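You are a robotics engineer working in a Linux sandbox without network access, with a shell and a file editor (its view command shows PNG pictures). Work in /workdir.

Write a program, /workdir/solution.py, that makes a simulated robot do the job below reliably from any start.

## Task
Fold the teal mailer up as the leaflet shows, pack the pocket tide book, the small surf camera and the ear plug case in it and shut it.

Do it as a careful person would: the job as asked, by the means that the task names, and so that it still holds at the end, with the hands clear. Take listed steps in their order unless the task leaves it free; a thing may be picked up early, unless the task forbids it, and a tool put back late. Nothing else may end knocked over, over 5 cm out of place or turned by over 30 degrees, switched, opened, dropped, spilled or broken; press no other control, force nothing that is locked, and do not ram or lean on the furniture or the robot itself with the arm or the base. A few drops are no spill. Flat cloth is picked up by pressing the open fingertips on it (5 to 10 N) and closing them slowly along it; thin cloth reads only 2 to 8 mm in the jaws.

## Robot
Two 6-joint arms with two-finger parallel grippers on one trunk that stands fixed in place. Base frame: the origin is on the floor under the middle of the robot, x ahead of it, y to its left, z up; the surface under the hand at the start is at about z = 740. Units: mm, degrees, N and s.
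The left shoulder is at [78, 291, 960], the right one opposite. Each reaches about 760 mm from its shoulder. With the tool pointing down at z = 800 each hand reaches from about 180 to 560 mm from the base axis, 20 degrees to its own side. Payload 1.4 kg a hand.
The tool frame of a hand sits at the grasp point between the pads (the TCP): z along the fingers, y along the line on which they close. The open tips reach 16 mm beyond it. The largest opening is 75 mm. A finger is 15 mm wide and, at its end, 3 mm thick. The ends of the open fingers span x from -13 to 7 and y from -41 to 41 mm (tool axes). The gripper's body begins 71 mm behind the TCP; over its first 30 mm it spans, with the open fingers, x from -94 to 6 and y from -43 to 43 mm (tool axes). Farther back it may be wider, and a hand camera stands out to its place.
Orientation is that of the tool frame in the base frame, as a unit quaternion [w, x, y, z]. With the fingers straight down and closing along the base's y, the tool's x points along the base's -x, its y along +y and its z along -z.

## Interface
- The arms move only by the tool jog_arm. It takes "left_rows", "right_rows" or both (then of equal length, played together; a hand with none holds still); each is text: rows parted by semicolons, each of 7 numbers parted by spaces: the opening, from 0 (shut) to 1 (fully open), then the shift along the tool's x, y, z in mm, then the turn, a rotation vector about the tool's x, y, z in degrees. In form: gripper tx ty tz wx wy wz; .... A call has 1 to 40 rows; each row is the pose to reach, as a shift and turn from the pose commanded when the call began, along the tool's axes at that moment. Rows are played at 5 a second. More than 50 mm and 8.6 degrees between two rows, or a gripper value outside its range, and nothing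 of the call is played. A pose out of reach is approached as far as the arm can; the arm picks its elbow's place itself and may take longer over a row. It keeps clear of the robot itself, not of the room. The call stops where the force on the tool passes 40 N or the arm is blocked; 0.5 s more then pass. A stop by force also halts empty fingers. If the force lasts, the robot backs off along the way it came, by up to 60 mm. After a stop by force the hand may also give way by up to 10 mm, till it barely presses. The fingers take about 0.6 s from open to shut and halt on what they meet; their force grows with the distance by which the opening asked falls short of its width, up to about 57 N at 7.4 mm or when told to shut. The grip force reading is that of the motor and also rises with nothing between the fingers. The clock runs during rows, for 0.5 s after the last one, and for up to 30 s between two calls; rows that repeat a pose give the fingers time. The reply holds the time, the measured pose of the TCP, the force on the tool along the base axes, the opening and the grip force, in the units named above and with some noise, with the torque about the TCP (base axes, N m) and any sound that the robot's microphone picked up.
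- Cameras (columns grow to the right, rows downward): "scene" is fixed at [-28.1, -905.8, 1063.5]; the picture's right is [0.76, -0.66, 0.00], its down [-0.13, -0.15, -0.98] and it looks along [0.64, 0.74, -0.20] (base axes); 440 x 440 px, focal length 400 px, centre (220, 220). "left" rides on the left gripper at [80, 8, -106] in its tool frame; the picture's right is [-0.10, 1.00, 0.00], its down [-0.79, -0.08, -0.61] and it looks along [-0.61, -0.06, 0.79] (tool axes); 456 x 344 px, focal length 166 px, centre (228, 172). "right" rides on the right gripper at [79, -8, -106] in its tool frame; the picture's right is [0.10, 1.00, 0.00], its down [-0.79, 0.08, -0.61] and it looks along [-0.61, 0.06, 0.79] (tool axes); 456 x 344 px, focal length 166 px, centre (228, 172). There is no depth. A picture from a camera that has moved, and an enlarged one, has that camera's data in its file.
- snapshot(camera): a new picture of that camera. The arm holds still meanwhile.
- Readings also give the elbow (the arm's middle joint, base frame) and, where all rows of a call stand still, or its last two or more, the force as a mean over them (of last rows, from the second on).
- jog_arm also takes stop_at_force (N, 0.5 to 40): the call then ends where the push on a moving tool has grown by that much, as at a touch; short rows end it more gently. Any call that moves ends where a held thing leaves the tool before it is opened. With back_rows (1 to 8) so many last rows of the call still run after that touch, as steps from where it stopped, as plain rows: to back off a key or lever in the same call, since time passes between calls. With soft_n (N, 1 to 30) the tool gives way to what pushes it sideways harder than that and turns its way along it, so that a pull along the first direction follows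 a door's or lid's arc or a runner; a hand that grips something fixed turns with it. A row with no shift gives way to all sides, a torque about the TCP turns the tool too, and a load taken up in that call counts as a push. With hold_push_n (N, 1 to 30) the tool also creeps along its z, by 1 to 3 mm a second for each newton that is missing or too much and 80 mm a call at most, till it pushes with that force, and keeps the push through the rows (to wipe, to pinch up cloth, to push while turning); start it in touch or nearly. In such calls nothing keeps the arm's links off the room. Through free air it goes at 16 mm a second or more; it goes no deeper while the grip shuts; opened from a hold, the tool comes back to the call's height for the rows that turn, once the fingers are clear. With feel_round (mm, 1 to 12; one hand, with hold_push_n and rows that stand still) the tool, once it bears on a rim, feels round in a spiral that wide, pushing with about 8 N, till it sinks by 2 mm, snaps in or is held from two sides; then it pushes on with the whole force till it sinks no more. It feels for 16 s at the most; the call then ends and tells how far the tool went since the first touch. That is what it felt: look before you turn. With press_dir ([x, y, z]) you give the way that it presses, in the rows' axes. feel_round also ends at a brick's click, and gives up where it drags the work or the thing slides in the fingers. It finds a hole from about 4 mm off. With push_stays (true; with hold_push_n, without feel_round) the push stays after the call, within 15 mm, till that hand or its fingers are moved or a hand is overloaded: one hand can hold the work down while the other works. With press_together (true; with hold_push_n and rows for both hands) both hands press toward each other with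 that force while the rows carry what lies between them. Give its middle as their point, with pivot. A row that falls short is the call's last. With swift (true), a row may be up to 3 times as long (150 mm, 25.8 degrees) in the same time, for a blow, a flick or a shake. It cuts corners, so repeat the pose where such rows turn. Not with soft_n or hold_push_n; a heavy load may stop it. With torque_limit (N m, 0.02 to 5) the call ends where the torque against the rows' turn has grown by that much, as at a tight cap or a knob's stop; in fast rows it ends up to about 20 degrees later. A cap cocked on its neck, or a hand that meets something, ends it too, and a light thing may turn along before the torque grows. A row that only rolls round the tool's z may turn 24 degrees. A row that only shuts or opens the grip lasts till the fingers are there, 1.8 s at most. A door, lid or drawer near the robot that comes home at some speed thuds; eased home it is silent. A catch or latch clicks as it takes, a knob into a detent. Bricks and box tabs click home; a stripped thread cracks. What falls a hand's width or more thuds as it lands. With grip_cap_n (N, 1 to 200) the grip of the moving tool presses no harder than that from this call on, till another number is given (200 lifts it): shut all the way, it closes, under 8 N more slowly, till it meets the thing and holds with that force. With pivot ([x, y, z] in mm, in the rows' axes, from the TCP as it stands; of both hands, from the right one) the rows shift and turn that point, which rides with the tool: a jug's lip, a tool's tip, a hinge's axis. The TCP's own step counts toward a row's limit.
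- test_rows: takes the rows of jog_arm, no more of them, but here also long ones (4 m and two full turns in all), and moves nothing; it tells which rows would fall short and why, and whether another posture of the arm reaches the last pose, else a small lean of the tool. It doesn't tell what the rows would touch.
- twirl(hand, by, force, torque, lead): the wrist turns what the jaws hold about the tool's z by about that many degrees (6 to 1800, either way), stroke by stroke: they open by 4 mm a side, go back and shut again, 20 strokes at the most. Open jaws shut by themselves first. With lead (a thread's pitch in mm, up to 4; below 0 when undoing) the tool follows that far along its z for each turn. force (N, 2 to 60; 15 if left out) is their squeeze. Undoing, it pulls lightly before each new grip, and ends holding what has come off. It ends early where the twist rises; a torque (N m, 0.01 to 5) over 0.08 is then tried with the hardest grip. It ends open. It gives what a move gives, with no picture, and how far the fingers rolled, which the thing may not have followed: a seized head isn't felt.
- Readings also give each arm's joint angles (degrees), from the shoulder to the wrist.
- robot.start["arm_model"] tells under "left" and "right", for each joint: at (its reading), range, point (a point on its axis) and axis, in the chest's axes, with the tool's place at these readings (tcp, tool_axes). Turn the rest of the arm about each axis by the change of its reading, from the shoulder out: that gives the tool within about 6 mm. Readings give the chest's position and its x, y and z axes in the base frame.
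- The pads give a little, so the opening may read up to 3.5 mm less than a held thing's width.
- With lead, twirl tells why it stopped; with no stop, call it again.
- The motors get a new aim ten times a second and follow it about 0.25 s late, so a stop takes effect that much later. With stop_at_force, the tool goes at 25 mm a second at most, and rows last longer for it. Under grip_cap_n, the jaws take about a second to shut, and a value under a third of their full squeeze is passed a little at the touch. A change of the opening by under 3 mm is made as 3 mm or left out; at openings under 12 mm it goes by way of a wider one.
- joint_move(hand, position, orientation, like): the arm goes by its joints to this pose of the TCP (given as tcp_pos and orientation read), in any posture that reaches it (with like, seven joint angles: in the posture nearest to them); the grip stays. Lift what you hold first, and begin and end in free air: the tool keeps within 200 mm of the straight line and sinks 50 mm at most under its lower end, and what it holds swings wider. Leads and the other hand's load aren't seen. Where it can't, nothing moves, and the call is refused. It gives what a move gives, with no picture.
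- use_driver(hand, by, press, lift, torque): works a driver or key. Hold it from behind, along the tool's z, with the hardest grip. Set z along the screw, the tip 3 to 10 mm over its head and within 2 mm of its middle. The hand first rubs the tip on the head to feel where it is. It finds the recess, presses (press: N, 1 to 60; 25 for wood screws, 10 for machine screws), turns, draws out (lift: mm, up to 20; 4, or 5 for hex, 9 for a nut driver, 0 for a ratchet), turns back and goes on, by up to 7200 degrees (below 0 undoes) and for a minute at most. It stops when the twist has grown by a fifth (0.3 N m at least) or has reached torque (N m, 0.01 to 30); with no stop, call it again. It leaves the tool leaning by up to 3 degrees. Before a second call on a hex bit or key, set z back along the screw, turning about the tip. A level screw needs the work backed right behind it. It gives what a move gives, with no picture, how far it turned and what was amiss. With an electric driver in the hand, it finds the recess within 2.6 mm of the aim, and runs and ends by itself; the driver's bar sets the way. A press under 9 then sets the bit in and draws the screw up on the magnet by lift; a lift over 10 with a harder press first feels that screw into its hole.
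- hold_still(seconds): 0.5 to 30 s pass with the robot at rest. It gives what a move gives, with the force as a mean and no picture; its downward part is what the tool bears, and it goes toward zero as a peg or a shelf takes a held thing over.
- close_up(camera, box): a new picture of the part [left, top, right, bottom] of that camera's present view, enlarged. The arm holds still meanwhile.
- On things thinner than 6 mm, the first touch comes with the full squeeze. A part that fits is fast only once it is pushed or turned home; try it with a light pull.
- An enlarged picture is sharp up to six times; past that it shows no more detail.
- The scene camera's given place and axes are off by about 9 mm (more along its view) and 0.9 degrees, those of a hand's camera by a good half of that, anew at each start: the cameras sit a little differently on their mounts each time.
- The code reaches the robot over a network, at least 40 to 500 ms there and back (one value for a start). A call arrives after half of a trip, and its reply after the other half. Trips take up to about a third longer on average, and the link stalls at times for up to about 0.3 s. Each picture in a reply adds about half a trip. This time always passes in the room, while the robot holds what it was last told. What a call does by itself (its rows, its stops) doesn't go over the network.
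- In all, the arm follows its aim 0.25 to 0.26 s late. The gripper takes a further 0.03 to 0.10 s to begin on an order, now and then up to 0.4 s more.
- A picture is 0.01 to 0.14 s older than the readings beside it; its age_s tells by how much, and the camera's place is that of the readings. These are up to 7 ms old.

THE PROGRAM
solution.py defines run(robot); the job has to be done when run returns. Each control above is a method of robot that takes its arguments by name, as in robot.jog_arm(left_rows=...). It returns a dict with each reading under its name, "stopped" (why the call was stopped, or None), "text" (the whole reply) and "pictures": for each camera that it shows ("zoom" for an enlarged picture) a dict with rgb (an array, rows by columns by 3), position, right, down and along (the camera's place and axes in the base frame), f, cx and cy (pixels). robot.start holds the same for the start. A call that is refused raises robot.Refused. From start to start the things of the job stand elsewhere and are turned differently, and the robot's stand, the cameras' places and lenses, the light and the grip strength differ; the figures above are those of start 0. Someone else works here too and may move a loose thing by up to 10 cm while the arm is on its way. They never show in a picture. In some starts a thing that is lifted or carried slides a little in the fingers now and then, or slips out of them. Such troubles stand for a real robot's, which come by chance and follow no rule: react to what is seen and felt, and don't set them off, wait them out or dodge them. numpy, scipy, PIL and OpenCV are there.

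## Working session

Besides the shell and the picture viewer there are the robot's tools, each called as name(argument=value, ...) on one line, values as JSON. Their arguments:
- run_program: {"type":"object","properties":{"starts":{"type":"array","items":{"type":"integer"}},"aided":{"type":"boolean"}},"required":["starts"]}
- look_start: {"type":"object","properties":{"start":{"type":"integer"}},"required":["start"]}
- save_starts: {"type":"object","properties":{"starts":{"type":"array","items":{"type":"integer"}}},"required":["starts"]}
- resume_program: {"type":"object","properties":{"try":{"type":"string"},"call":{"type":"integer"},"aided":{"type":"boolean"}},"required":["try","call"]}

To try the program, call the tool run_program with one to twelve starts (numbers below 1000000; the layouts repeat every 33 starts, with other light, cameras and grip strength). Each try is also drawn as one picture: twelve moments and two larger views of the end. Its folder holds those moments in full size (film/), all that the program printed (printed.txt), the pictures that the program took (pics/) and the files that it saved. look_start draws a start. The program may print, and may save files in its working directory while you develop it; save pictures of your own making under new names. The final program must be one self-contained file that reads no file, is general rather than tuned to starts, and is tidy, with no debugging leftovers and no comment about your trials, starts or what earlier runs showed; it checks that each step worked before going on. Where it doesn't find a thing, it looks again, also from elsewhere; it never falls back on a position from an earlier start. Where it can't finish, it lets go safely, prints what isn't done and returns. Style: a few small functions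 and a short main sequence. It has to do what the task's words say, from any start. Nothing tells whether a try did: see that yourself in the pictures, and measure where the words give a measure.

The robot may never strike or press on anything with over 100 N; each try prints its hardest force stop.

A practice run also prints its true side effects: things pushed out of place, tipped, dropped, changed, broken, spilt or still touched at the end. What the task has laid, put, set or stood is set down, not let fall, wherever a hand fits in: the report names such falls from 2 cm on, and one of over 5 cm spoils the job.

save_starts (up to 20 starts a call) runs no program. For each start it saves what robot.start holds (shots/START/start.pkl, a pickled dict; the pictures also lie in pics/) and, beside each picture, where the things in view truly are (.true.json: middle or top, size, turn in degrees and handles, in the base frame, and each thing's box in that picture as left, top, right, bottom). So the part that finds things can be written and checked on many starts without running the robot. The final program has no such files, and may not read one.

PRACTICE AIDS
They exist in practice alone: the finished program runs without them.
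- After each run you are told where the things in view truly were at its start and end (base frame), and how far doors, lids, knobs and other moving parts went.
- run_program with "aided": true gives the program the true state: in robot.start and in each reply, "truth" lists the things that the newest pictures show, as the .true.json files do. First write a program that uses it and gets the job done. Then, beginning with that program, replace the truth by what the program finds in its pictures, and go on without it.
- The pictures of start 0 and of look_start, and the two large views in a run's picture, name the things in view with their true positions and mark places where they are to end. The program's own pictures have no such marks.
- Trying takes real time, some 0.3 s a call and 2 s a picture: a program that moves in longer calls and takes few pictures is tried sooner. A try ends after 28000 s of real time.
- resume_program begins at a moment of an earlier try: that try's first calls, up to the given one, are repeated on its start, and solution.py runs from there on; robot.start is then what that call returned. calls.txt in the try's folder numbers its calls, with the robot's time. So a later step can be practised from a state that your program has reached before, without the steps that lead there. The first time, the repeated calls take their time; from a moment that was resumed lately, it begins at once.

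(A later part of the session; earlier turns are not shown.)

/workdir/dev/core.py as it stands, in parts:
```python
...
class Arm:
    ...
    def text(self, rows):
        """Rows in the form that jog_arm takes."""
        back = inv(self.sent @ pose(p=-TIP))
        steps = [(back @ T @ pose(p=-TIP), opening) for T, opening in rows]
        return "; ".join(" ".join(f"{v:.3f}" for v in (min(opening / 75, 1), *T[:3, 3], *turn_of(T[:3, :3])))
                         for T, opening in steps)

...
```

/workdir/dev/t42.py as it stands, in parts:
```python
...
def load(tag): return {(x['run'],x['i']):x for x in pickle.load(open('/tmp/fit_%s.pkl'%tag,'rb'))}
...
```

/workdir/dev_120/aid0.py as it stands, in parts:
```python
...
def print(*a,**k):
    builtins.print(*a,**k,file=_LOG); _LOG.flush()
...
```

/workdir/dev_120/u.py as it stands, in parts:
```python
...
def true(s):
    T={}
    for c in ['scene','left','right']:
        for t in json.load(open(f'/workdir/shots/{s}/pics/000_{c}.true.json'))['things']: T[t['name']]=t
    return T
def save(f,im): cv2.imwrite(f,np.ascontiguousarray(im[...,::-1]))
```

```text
truly, parts that move: teal mailer front wall turns from 90 (shut) to 0 (open) degrees: 0 at the start, 0 to 141.5 on the way, 89.3 at the end; teal mailer right front ear turns from 90 (shut) to 0 (open) degrees: -0 at the start, -11.1 to 152.5 on the way, 89.5 at the end; teal mailer left front ear turns from 90 (shut) to 0 (open) degrees: -0 at the start, -11.1 to 155.8 on the way, 89.5 at the end; teal mailer right outer wall turns from 90 (shut) to 0 (open) degrees: -0 at the start, -0 to 90.4 on the way, 89.6 at the end; teal mailer left outer wall turns from 90 (shut) to 0 (open) degrees: -0 at the start, -0 to 90.5 on the way, 89.6 at the end; teal mailer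 back wall turns from 90 (shut) to 0 (open) degrees: -0 at the start, -0.1 to 156 on the way, 91.1 at the end; teal mailer right wall top turns from 90 (shut) to 0 (open) degrees: 0 at the start, 0 to 98.8 on the way, 85 at the end; teal mailer left inner wall turns from 90 (shut) to 0 (open) degrees: 0 at the start, -0.1 to 106.6 on the way, 88.4 at the end
Trouble: stopped in row 5 (left hand): the held thing left the tool; the commanded pose is now the measured one
Step not achieved at attempt 1: setting the book aside
Step not achieved at attempt 1: folding the lid's right wing
The mailer is folded, packed and shut.

start 340: the program ran to its end; ended at 1493 s after 896 calls; force stops 0; side effects: none; picture: runs/137_start340/film.png
truly, at the start (base frame, mm): teal mailer middle [455.0, 133.0, 741.0], turned -82.0 degrees; pocket tide book middle [445.0, 435.0, 748.0], turned 107.0 degrees; teal mailer inside top [459.0, 133.0, 743.0], turned -82.0 degrees; small surf camera middle [388.0, -269.0, 752.0], turned -25.0 degrees; ear plug case middle [537.0, 351.0, 749.0], turned -85.0 degrees; teal mailer right front ear middle [387.0, 11.0, 741.0], turned to -0.0 degrees (shut 90.0, open 0.0); teal mailer front wall middle [370.0, 121.0, 741.0], turned to 0.0 degrees (shut 90.0, open 0.0); teal mailer right outer wall middle [472.0, 11.0, 741.0], turned to -0.0 degrees (shut 90.0, open 0.0); teal mailer right wall top middle [476.0, -23.0, 741.0], turned to 0.0 degrees (shut 90.0, open 0.0); teal mailer right inner wall middle [481.0, -57.0, 741.0], turned to 0.0 degrees (shut 90.0, open 0.0); teal mailer left front ear middle [356.0, 231.0, 741.0], turned to -0.0 degrees (shut 90.0, open 0.0); teal mailer right back ear middle [553.0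, 34.0, 741.0], turned to 0.0 degrees (shut 90.0, open 0.0); teal mailer back wall middle [539.0, 144.0, 741.0], turned to -0.0 degrees (shut 90.0, open 0.0); teal mailer left outer wall middle [438.0, 254.0, 741.0], turned to -0.0 degrees (shut 90.0, open 0.0); teal mailer left wall top middle [433.0, 288.0, 741.0], turned to 0.0 degrees (shut 90.0, open 0.0); teal mailer left inner wall middle [428.0, 322.0, 741.0], turned to 0.0 degrees (shut 90.0, open 0.0)
truly, at the end (base frame, mm): teal mailer middle [451.0, 118.0, 741.0], turned -92.0 degrees; teal mailer inside top [455.0, 118.0, 743.0], turned -92.0 degrees; small surf camera middle [430.0, 142.0, 755.0], turned 89.0 degrees; teal mailer left wall top middle [454.0, 206.0, 805.0], turned to 87.9 degrees (shut 90.0, open 0.0); teal mailer left front ear middle [423.0, 207.0, 772.0], turned to 89.5 degrees (shut 90.0, open 0.0); teal mailer left outer wall middle [454.0, 209.0, 773.0], turned to 89.6 degrees (shut 90.0, open 0.0); teal mailer left inner wall middle [453.0, 202.0, 774.0], turned to 91.4 degrees (shut 90.0, open 0.0); teal mailer left lid wing middle [454.0, 195.0, 779.0], turned to 95.3 degrees (shut 90.0, open 0.0); teal mailer left back ear middle [483.0, 205.0, 771.0], turned to 89.5 degrees (shut 90.0, open 0.0); teal mailer front wall middle [396.0, 120.0, 773.0], turned to 89.3 degrees (shut 90.0, open 0.0); teal mailer tuck flap middle [399.0, 120.0, 772.0], turned to 88.2 degrees (shut 90.0, open 0.0); teal mailer lid middle [451.0, 118.0, 802.0], turned to 91.4 degrees (shut 90.0, open 0.0); teal mailer back wall middle [504.0, 116.0, 773.0], turned to 91.1 degrees (shut 90.0, open 0.0); teal mailer right wall top middle [448.0, 31.0, 805.0], turned to 90.4 degrees (shut 90.0, open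 0.0); teal mailer right front ear middle [417.0, 32.0, 772.0], turned to 89.5 degrees (shut 90.0, open 0.0); teal mailer right lid wing middle [449.0, 38.0, 779.0], turned to 89.5 degrees (shut 90.0, open 0.0)
truly, parts that move: teal mailer right front ear turns from 90 (shut) to 0 (open) degrees: -0 at the start, -11.5 to 152.4 on the way, 89.5 at the end; teal mailer front wall turns from 90 (shut) to 0 (open) degrees: 0 at the start, 0 to 142 on the way, 89.3 at the end; teal mailer right outer wall turns from 90 (shut) to 0 (open) degrees: -0 at the start, -0 to 90.4 on the way, 89.6 at the end; teal mailer right wall top turns from 90 (shut) to 0 (open) degrees: 0 at the start, 0 to 98.8 on the way, 90.4 at the end; teal mailer right inner wall turns from 90 (shut) to 0 (open) degrees: 0 at the start, 0 to 112.1 on the way, 89 at the end; teal mailer left front ear turns from 90 (shut) to 0 (open) degrees: -0 at the start, -11.5 to 156.2 on the way, 89.5 at the end; teal mailer right back ear turns from 90 (shut) to 0 (open) degrees: 0 at the start, -35 to 153.7 on the way, 89.5 at the end; teal mailer back wall turns from 90 (shut) to 0 (open) degrees: -0 at the start, -0 to 148.7 on the way, 91.1 at the end
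Trouble: the book was not between the jaws
Step not achieved at attempt 1: setting the book aside
The mailer is folded, packed and shut.
```

```bash
cd /workdir; ls runs | tail -14; cat dev/inside.py; python3 dev/inside.py 137; ls -la v/inside.png
```

```text
135_start327
135_start328
137_start329
137_start330
137_start331
137_start332
137_start333
137_start334
137_start335
137_start336
137_start337
137_start338
137_start339
137_start340
import sys,glob,os,json,re,numpy as np
from PIL import Image, ImageDraw
ims=[]
for d in sorted(glob.glob('/workdir/runs/%s_start*'%sys.argv[1])):
    fs=sorted(glob.glob(d+'/pics/*_zoom.json'),key=lambda f:int(os.path.basename(f).split('_')[0]))
    pick=None
    for f in fs:
        j=json.load(open(f)); c=j.get('camera',j) if isinstance(j.get('camera',j),dict) else j
        p,a=np.array(c['position']),np.array(c['along'])
        if 930<p[2]<1040 and 300<p[0]<460 and abs(p[1]-100)<130 and a[2]<-0.55: pick=f
    im=Image.open(pick[:-4]+'png').convert('RGB'); im=im.resize((420,im.height*420//im.width)); ImageDraw.Draw(im).text((3,3),d.split('/')[-1]+' '+os.path.basename(pick),fill='yellow'); ims.append(im)
h=max(i.height for i in ims); W=Image.new('RGB',(420*3,h*((len(ims)+2)//3)))
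for k,i in enumerate(ims): W.paste(i,(420*(k%3),h*(k//3)))
W.save('/workdir/v/inside.png')
-rw-r--r-- 1 agent agent 2001700 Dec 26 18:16 v/inside.png
```

View /workdir/v/inside.png

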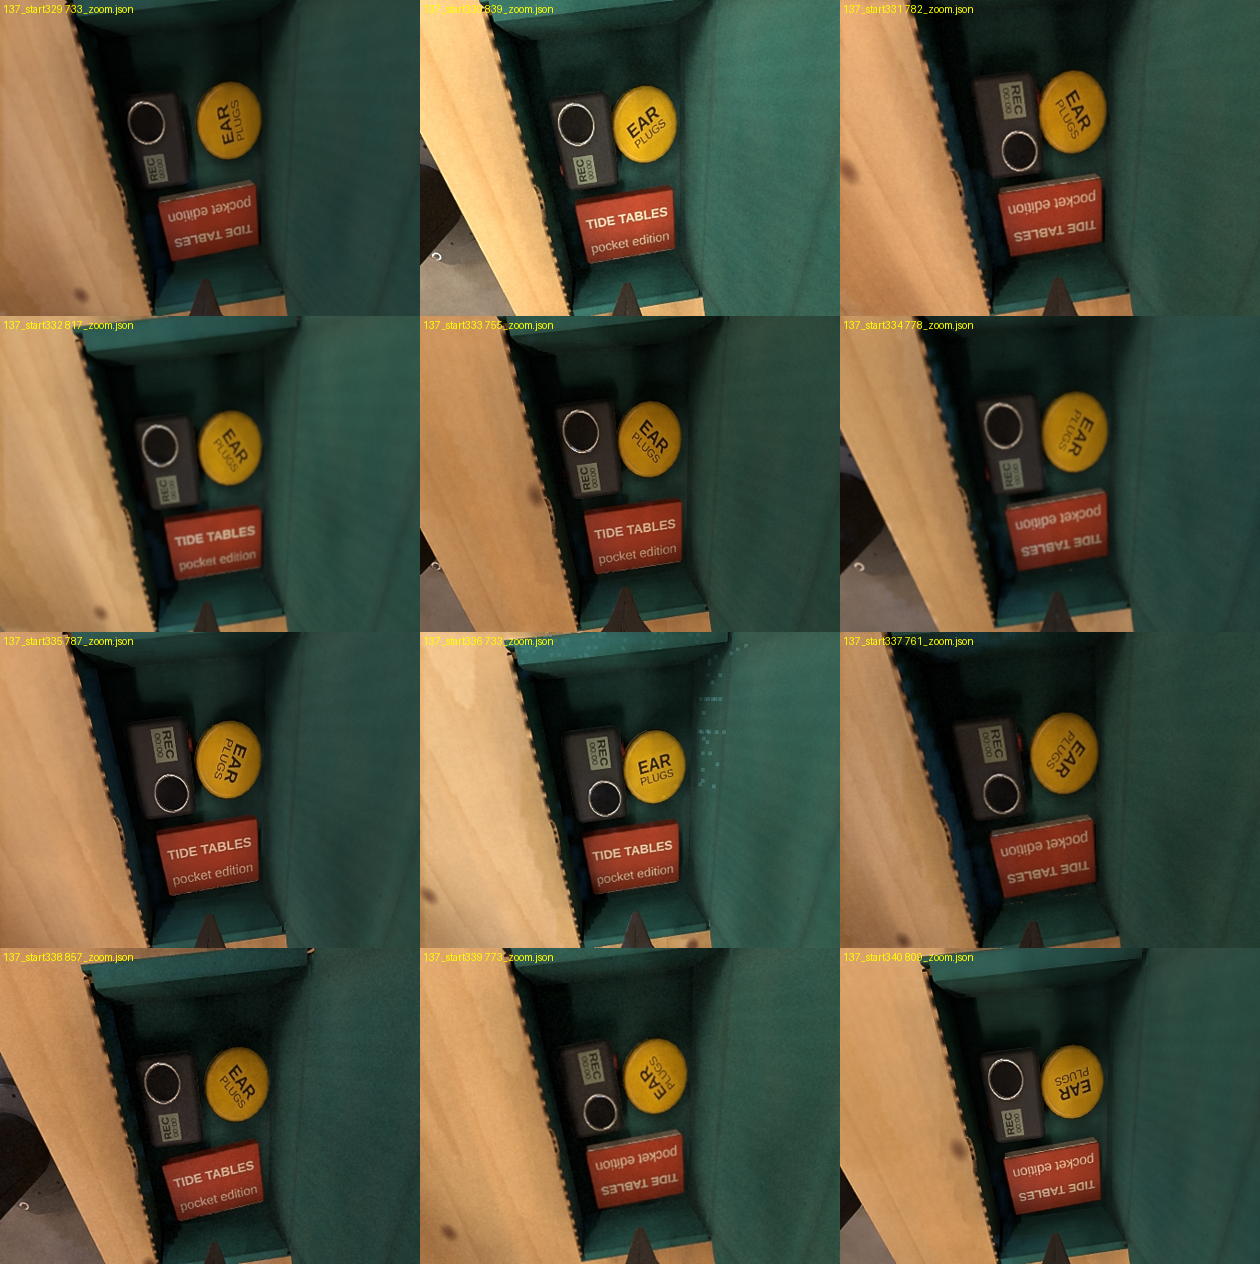

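```bash
cd /workdir; ls runs/137_start339; ls runs/137_start339/film; python3 - <<'E'
import glob
from PIL import Image, ImageDraw
ims=[]
for d in sorted(glob.glob('runs/137_start*')):
    im=Image.open(d+'/film.png').convert('RGB'); 
    print(d,im.size)
E
for s in 330 331 337 339; do echo == $s; cat runs/137_start$s/printed.txt; grep -n -i "stopped\|left the tool\|blocked" runs/137_start$s/calls.txt | head; done; head -5 runs/137_start339/calls.txt
```

```text
calls.txt
film
film.png
pics
printed.txt
solution.py
00_0s.png
01_47s.png
02_93s.png
03_160s.png
04_251s.png
05_393s.png
06_550s.png
07_720s.png
08_889s.png
09_1099s.png
10_1358s.png
11_1644s.png
runs/137_start329 (1280, 1000)
runs/137_start330 (1280, 1000)
runs/137_start331 (1280, 1000)
runs/137_start332 (1280, 1000)
runs/137_start333 (1280, 1000)
runs/137_start334 (1280, 1000)
runs/137_start335 (1280, 1000)
runs/137_start336 (1280, 1000)
runs/137_start337 (1280, 1000)
runs/137_start338 (1280, 1000)
runs/137_start339 (1280, 1000)
runs/137_start340 (1280, 1000)
== 330
Step not achieved at attempt 1: raising the front wall
Step not achieved at attempt 1: packing the camera
The mailer is folded, packed and shut.
== 331
The mailer is folded, packed and shut.
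== 337
Step not achieved at attempt 1: packing the camera
The mailer is folded, packed and shut.
== 339
Trouble: stopped in row 5 (left hand): the held thing left the tool; the commanded pose is now the measured one
Step not achieved at attempt 1: setting the book aside
Step not achieved at attempt 1: folding the lid's right wing
The mailer is folded, packed and shut.
1 1.4 s joint_move
2 2.6 s hold_still
3 4.2 s joint_move
4 5.4 s hold_still
5 6.6 s joint_move
```

View /workdir/runs/137_start339/film.png

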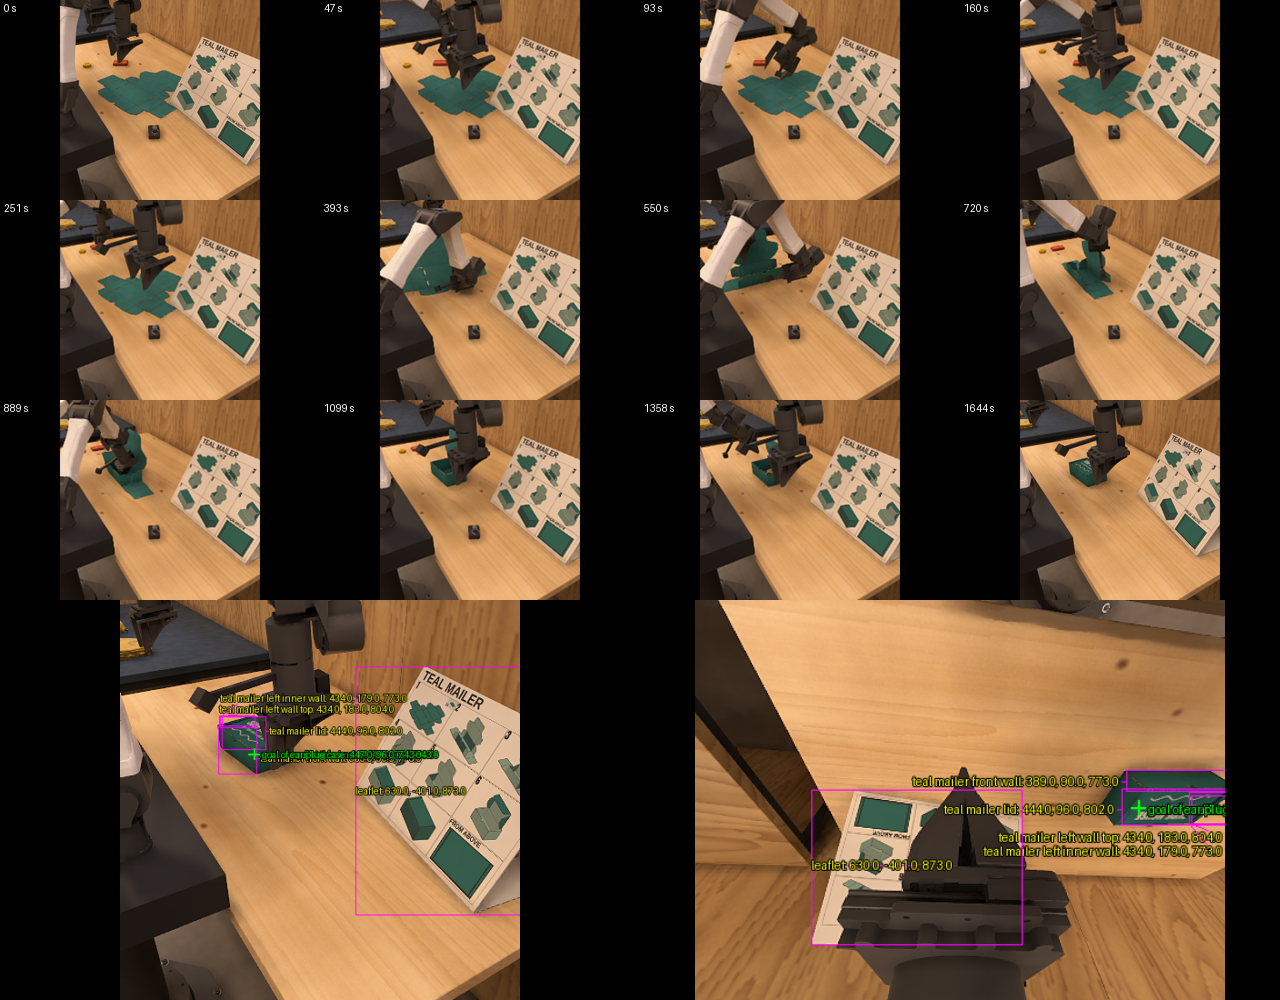

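save_starts(starts=[335,336,339])

```text
shots/335: start.pkl, pics/000_scene.true.json, pics/000_right.true.json, pics/000_left.true.json
shots/336: start.pkl, pics/000_scene.true.json, pics/000_right.true.json, pics/000_left.true.json
shots/339: start.pkl, pics/000_scene.true.json, pics/000_right.true.json, pics/000_left.true.json
```

```bash
cd /workdir; python3 - <<'E'
import glob,os,numpy as np
from PIL import Image, ImageDraw
rows=[]
for d in sorted(glob.glob('runs/137_start*')):
    fs=sorted(glob.glob(d+'/film/*.png'))
    a,b=[Image.open(f).convert('RGB') for f in (fs[0],fs[-1])]
    df=np.abs(np.asarray(a,int)-np.asarray(b,int)).max(2)
    im=Image.fromarray(np.clip(df*3,0,255).astype('uint8')).convert('RGB').resize((320,320))
    ImageDraw.Draw(im).text((3,3),d[-3:],fill='yellow'); rows.append(im)
W=Image.new('RGB',(1280,960))
for k,i in enumerate(rows): W.paste(i,(320*(k%4),320*(k//4)))
W.save('v/enddiff.png')
E
```

```text
(no output)
```

```bash
cd /workdir; python3 - <<'E'
import json,glob
for s in (335,336,339):
    for f in glob.glob('shots/%d/pics/*.true.json'%s):
        j=json.load(open(f))
        L=j if isinstance(j,list) else j.get('things',j)
        for t in L:
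            if 'leaflet' in json.dumps(t): print(s,f.split('/')[-1],t)
E
```

```text
(no output)
```

View /workdir/v/enddiff.png

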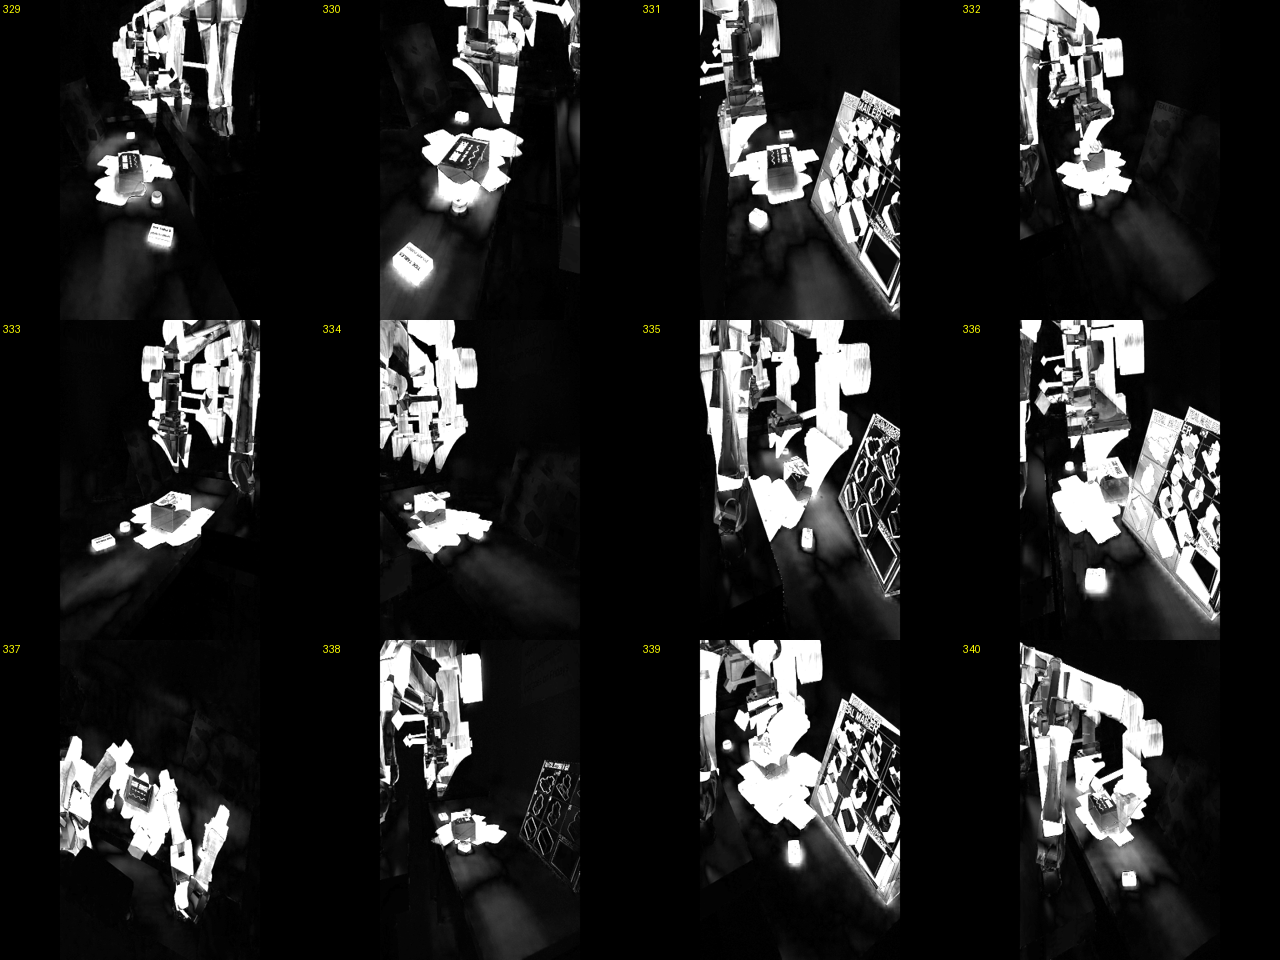

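```bash
cd /workdir; python3 - <<'E'
import glob,os,numpy as np
from PIL import Image, ImageDraw
S=(331,335,336,338,339)
W=Image.new('RGB',(11*130,len(S)*200))
for r,s in enumerate(S):
    fs=sorted(glob.glob('runs/137_start%d/film/*.png'%s))
    ims=[np.asarray(Image.open(f).convert('RGB'),int) for f in fs]
    for k in range(1,len(ims)):
        df=np.abs(ims[k]-ims[k-1]).max(2)
        im=Image.fromarray(np.clip(df*3,0,255).astype('uint8')).convert('RGB')
        w,h=im.size
        im=im.crop((int(w*0.45),0,int(w*0.85),h)).resize((128,198))
        ImageDraw.Draw(im).text((3,3),'%d %s'%(s,os.path.basename(fs[k])[3:-4]),fill='yellow')
        W.paste(im,(130*(k-1),200*r))
W.save('v/stepdiff.png'); print(ims[0].shape)
E
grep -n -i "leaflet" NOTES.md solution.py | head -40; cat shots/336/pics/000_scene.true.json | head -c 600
```

```text
(400, 640, 3)
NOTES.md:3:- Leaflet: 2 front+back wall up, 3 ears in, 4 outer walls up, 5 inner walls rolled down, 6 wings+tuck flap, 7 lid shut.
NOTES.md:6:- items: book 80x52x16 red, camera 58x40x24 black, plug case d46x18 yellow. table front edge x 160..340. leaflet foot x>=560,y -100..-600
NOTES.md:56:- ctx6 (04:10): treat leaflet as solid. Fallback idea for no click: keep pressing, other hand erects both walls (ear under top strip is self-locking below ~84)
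solution.py:1605:    """The leaflet's steps in their order: each one's name, function and details."""
{"time_s": 0.0, "things": [{"name": "teal mailer", "centre": [321.0, 35.0, 741.0], "size": [181.0, 108.0, 3.0], "yaw": -76.0, "tilt": 0, "foot_top_z": [740.0, 743.0], "box": [102, 231, 189, 276]}, {"name": "pocket tide book", "centre": [402.0, 311.0, 748.0], "size": [80.0, 52.0, 16.0], "yaw": -6.0, "tilt": 0, "foot_top_z": [740.0, 756.0], "box": [138, 194, 172, 208]}, {"name": "teal mailer inside", "top": [325.0, 36.0, 743.0], "size": [137.0, 81.0], "yaw": -76.0}, {"name": "small surf camera", "centre": [285.0, -328.0, 752.0], "size": [58.0, 40.0, 24.0], "yaw": -20.0, "tilt": 0, "foot_top_z": 
```

View /workdir/v/stepdiff.png

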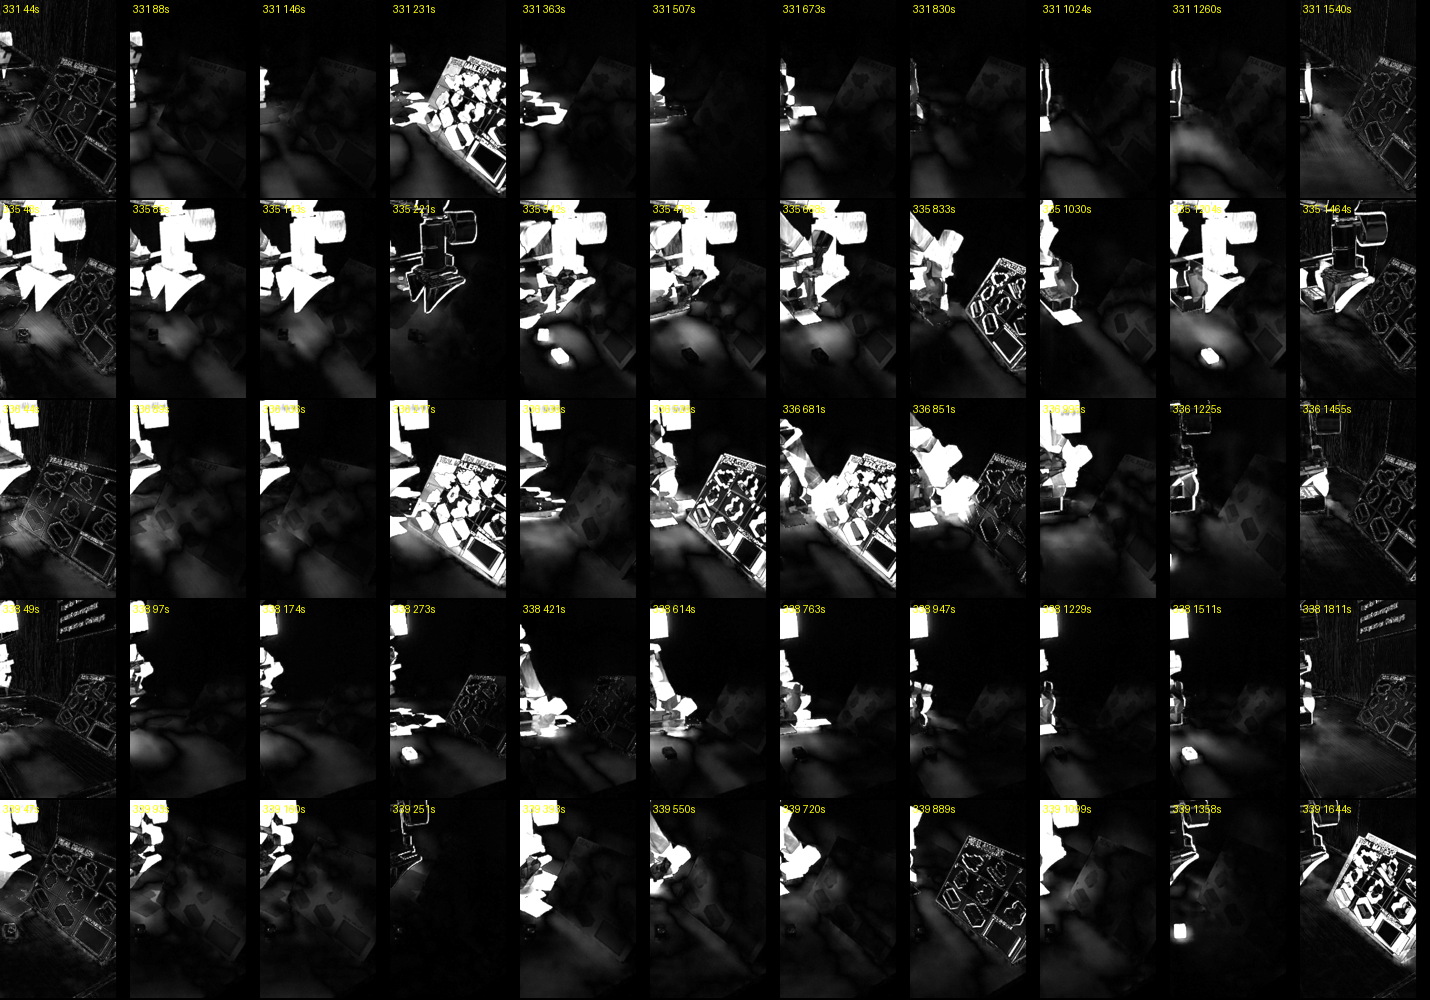

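```bash
cd /workdir; python3 - <<'E'
import glob,os,numpy as np
from PIL import Image, ImageDraw
fs=sorted(glob.glob('runs/137_start336/film/*.png'))
W=Image.new('RGB',(1600,1200))
for k,f in enumerate(fs):
    im=Image.open(f).convert('RGB').crop((120,0,520,400)); ImageDraw.Draw(im).text((3,3),os.path.basename(f),fill='yellow'); W.paste(im,(400*(k%4),400*(k//4)))
W.save('v/f336.png')
E
ls runs/137_start336/pics | grep scene | head -40; ls runs/137_start336/pics | wc -l; cat runs/137_start336/pics/000_scene.json
```

```text
000_scene.json
000_scene.png
202
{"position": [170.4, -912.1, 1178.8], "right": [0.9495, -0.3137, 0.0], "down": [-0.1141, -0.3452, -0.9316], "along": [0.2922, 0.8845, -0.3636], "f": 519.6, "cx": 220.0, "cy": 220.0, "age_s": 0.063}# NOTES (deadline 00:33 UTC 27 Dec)
```

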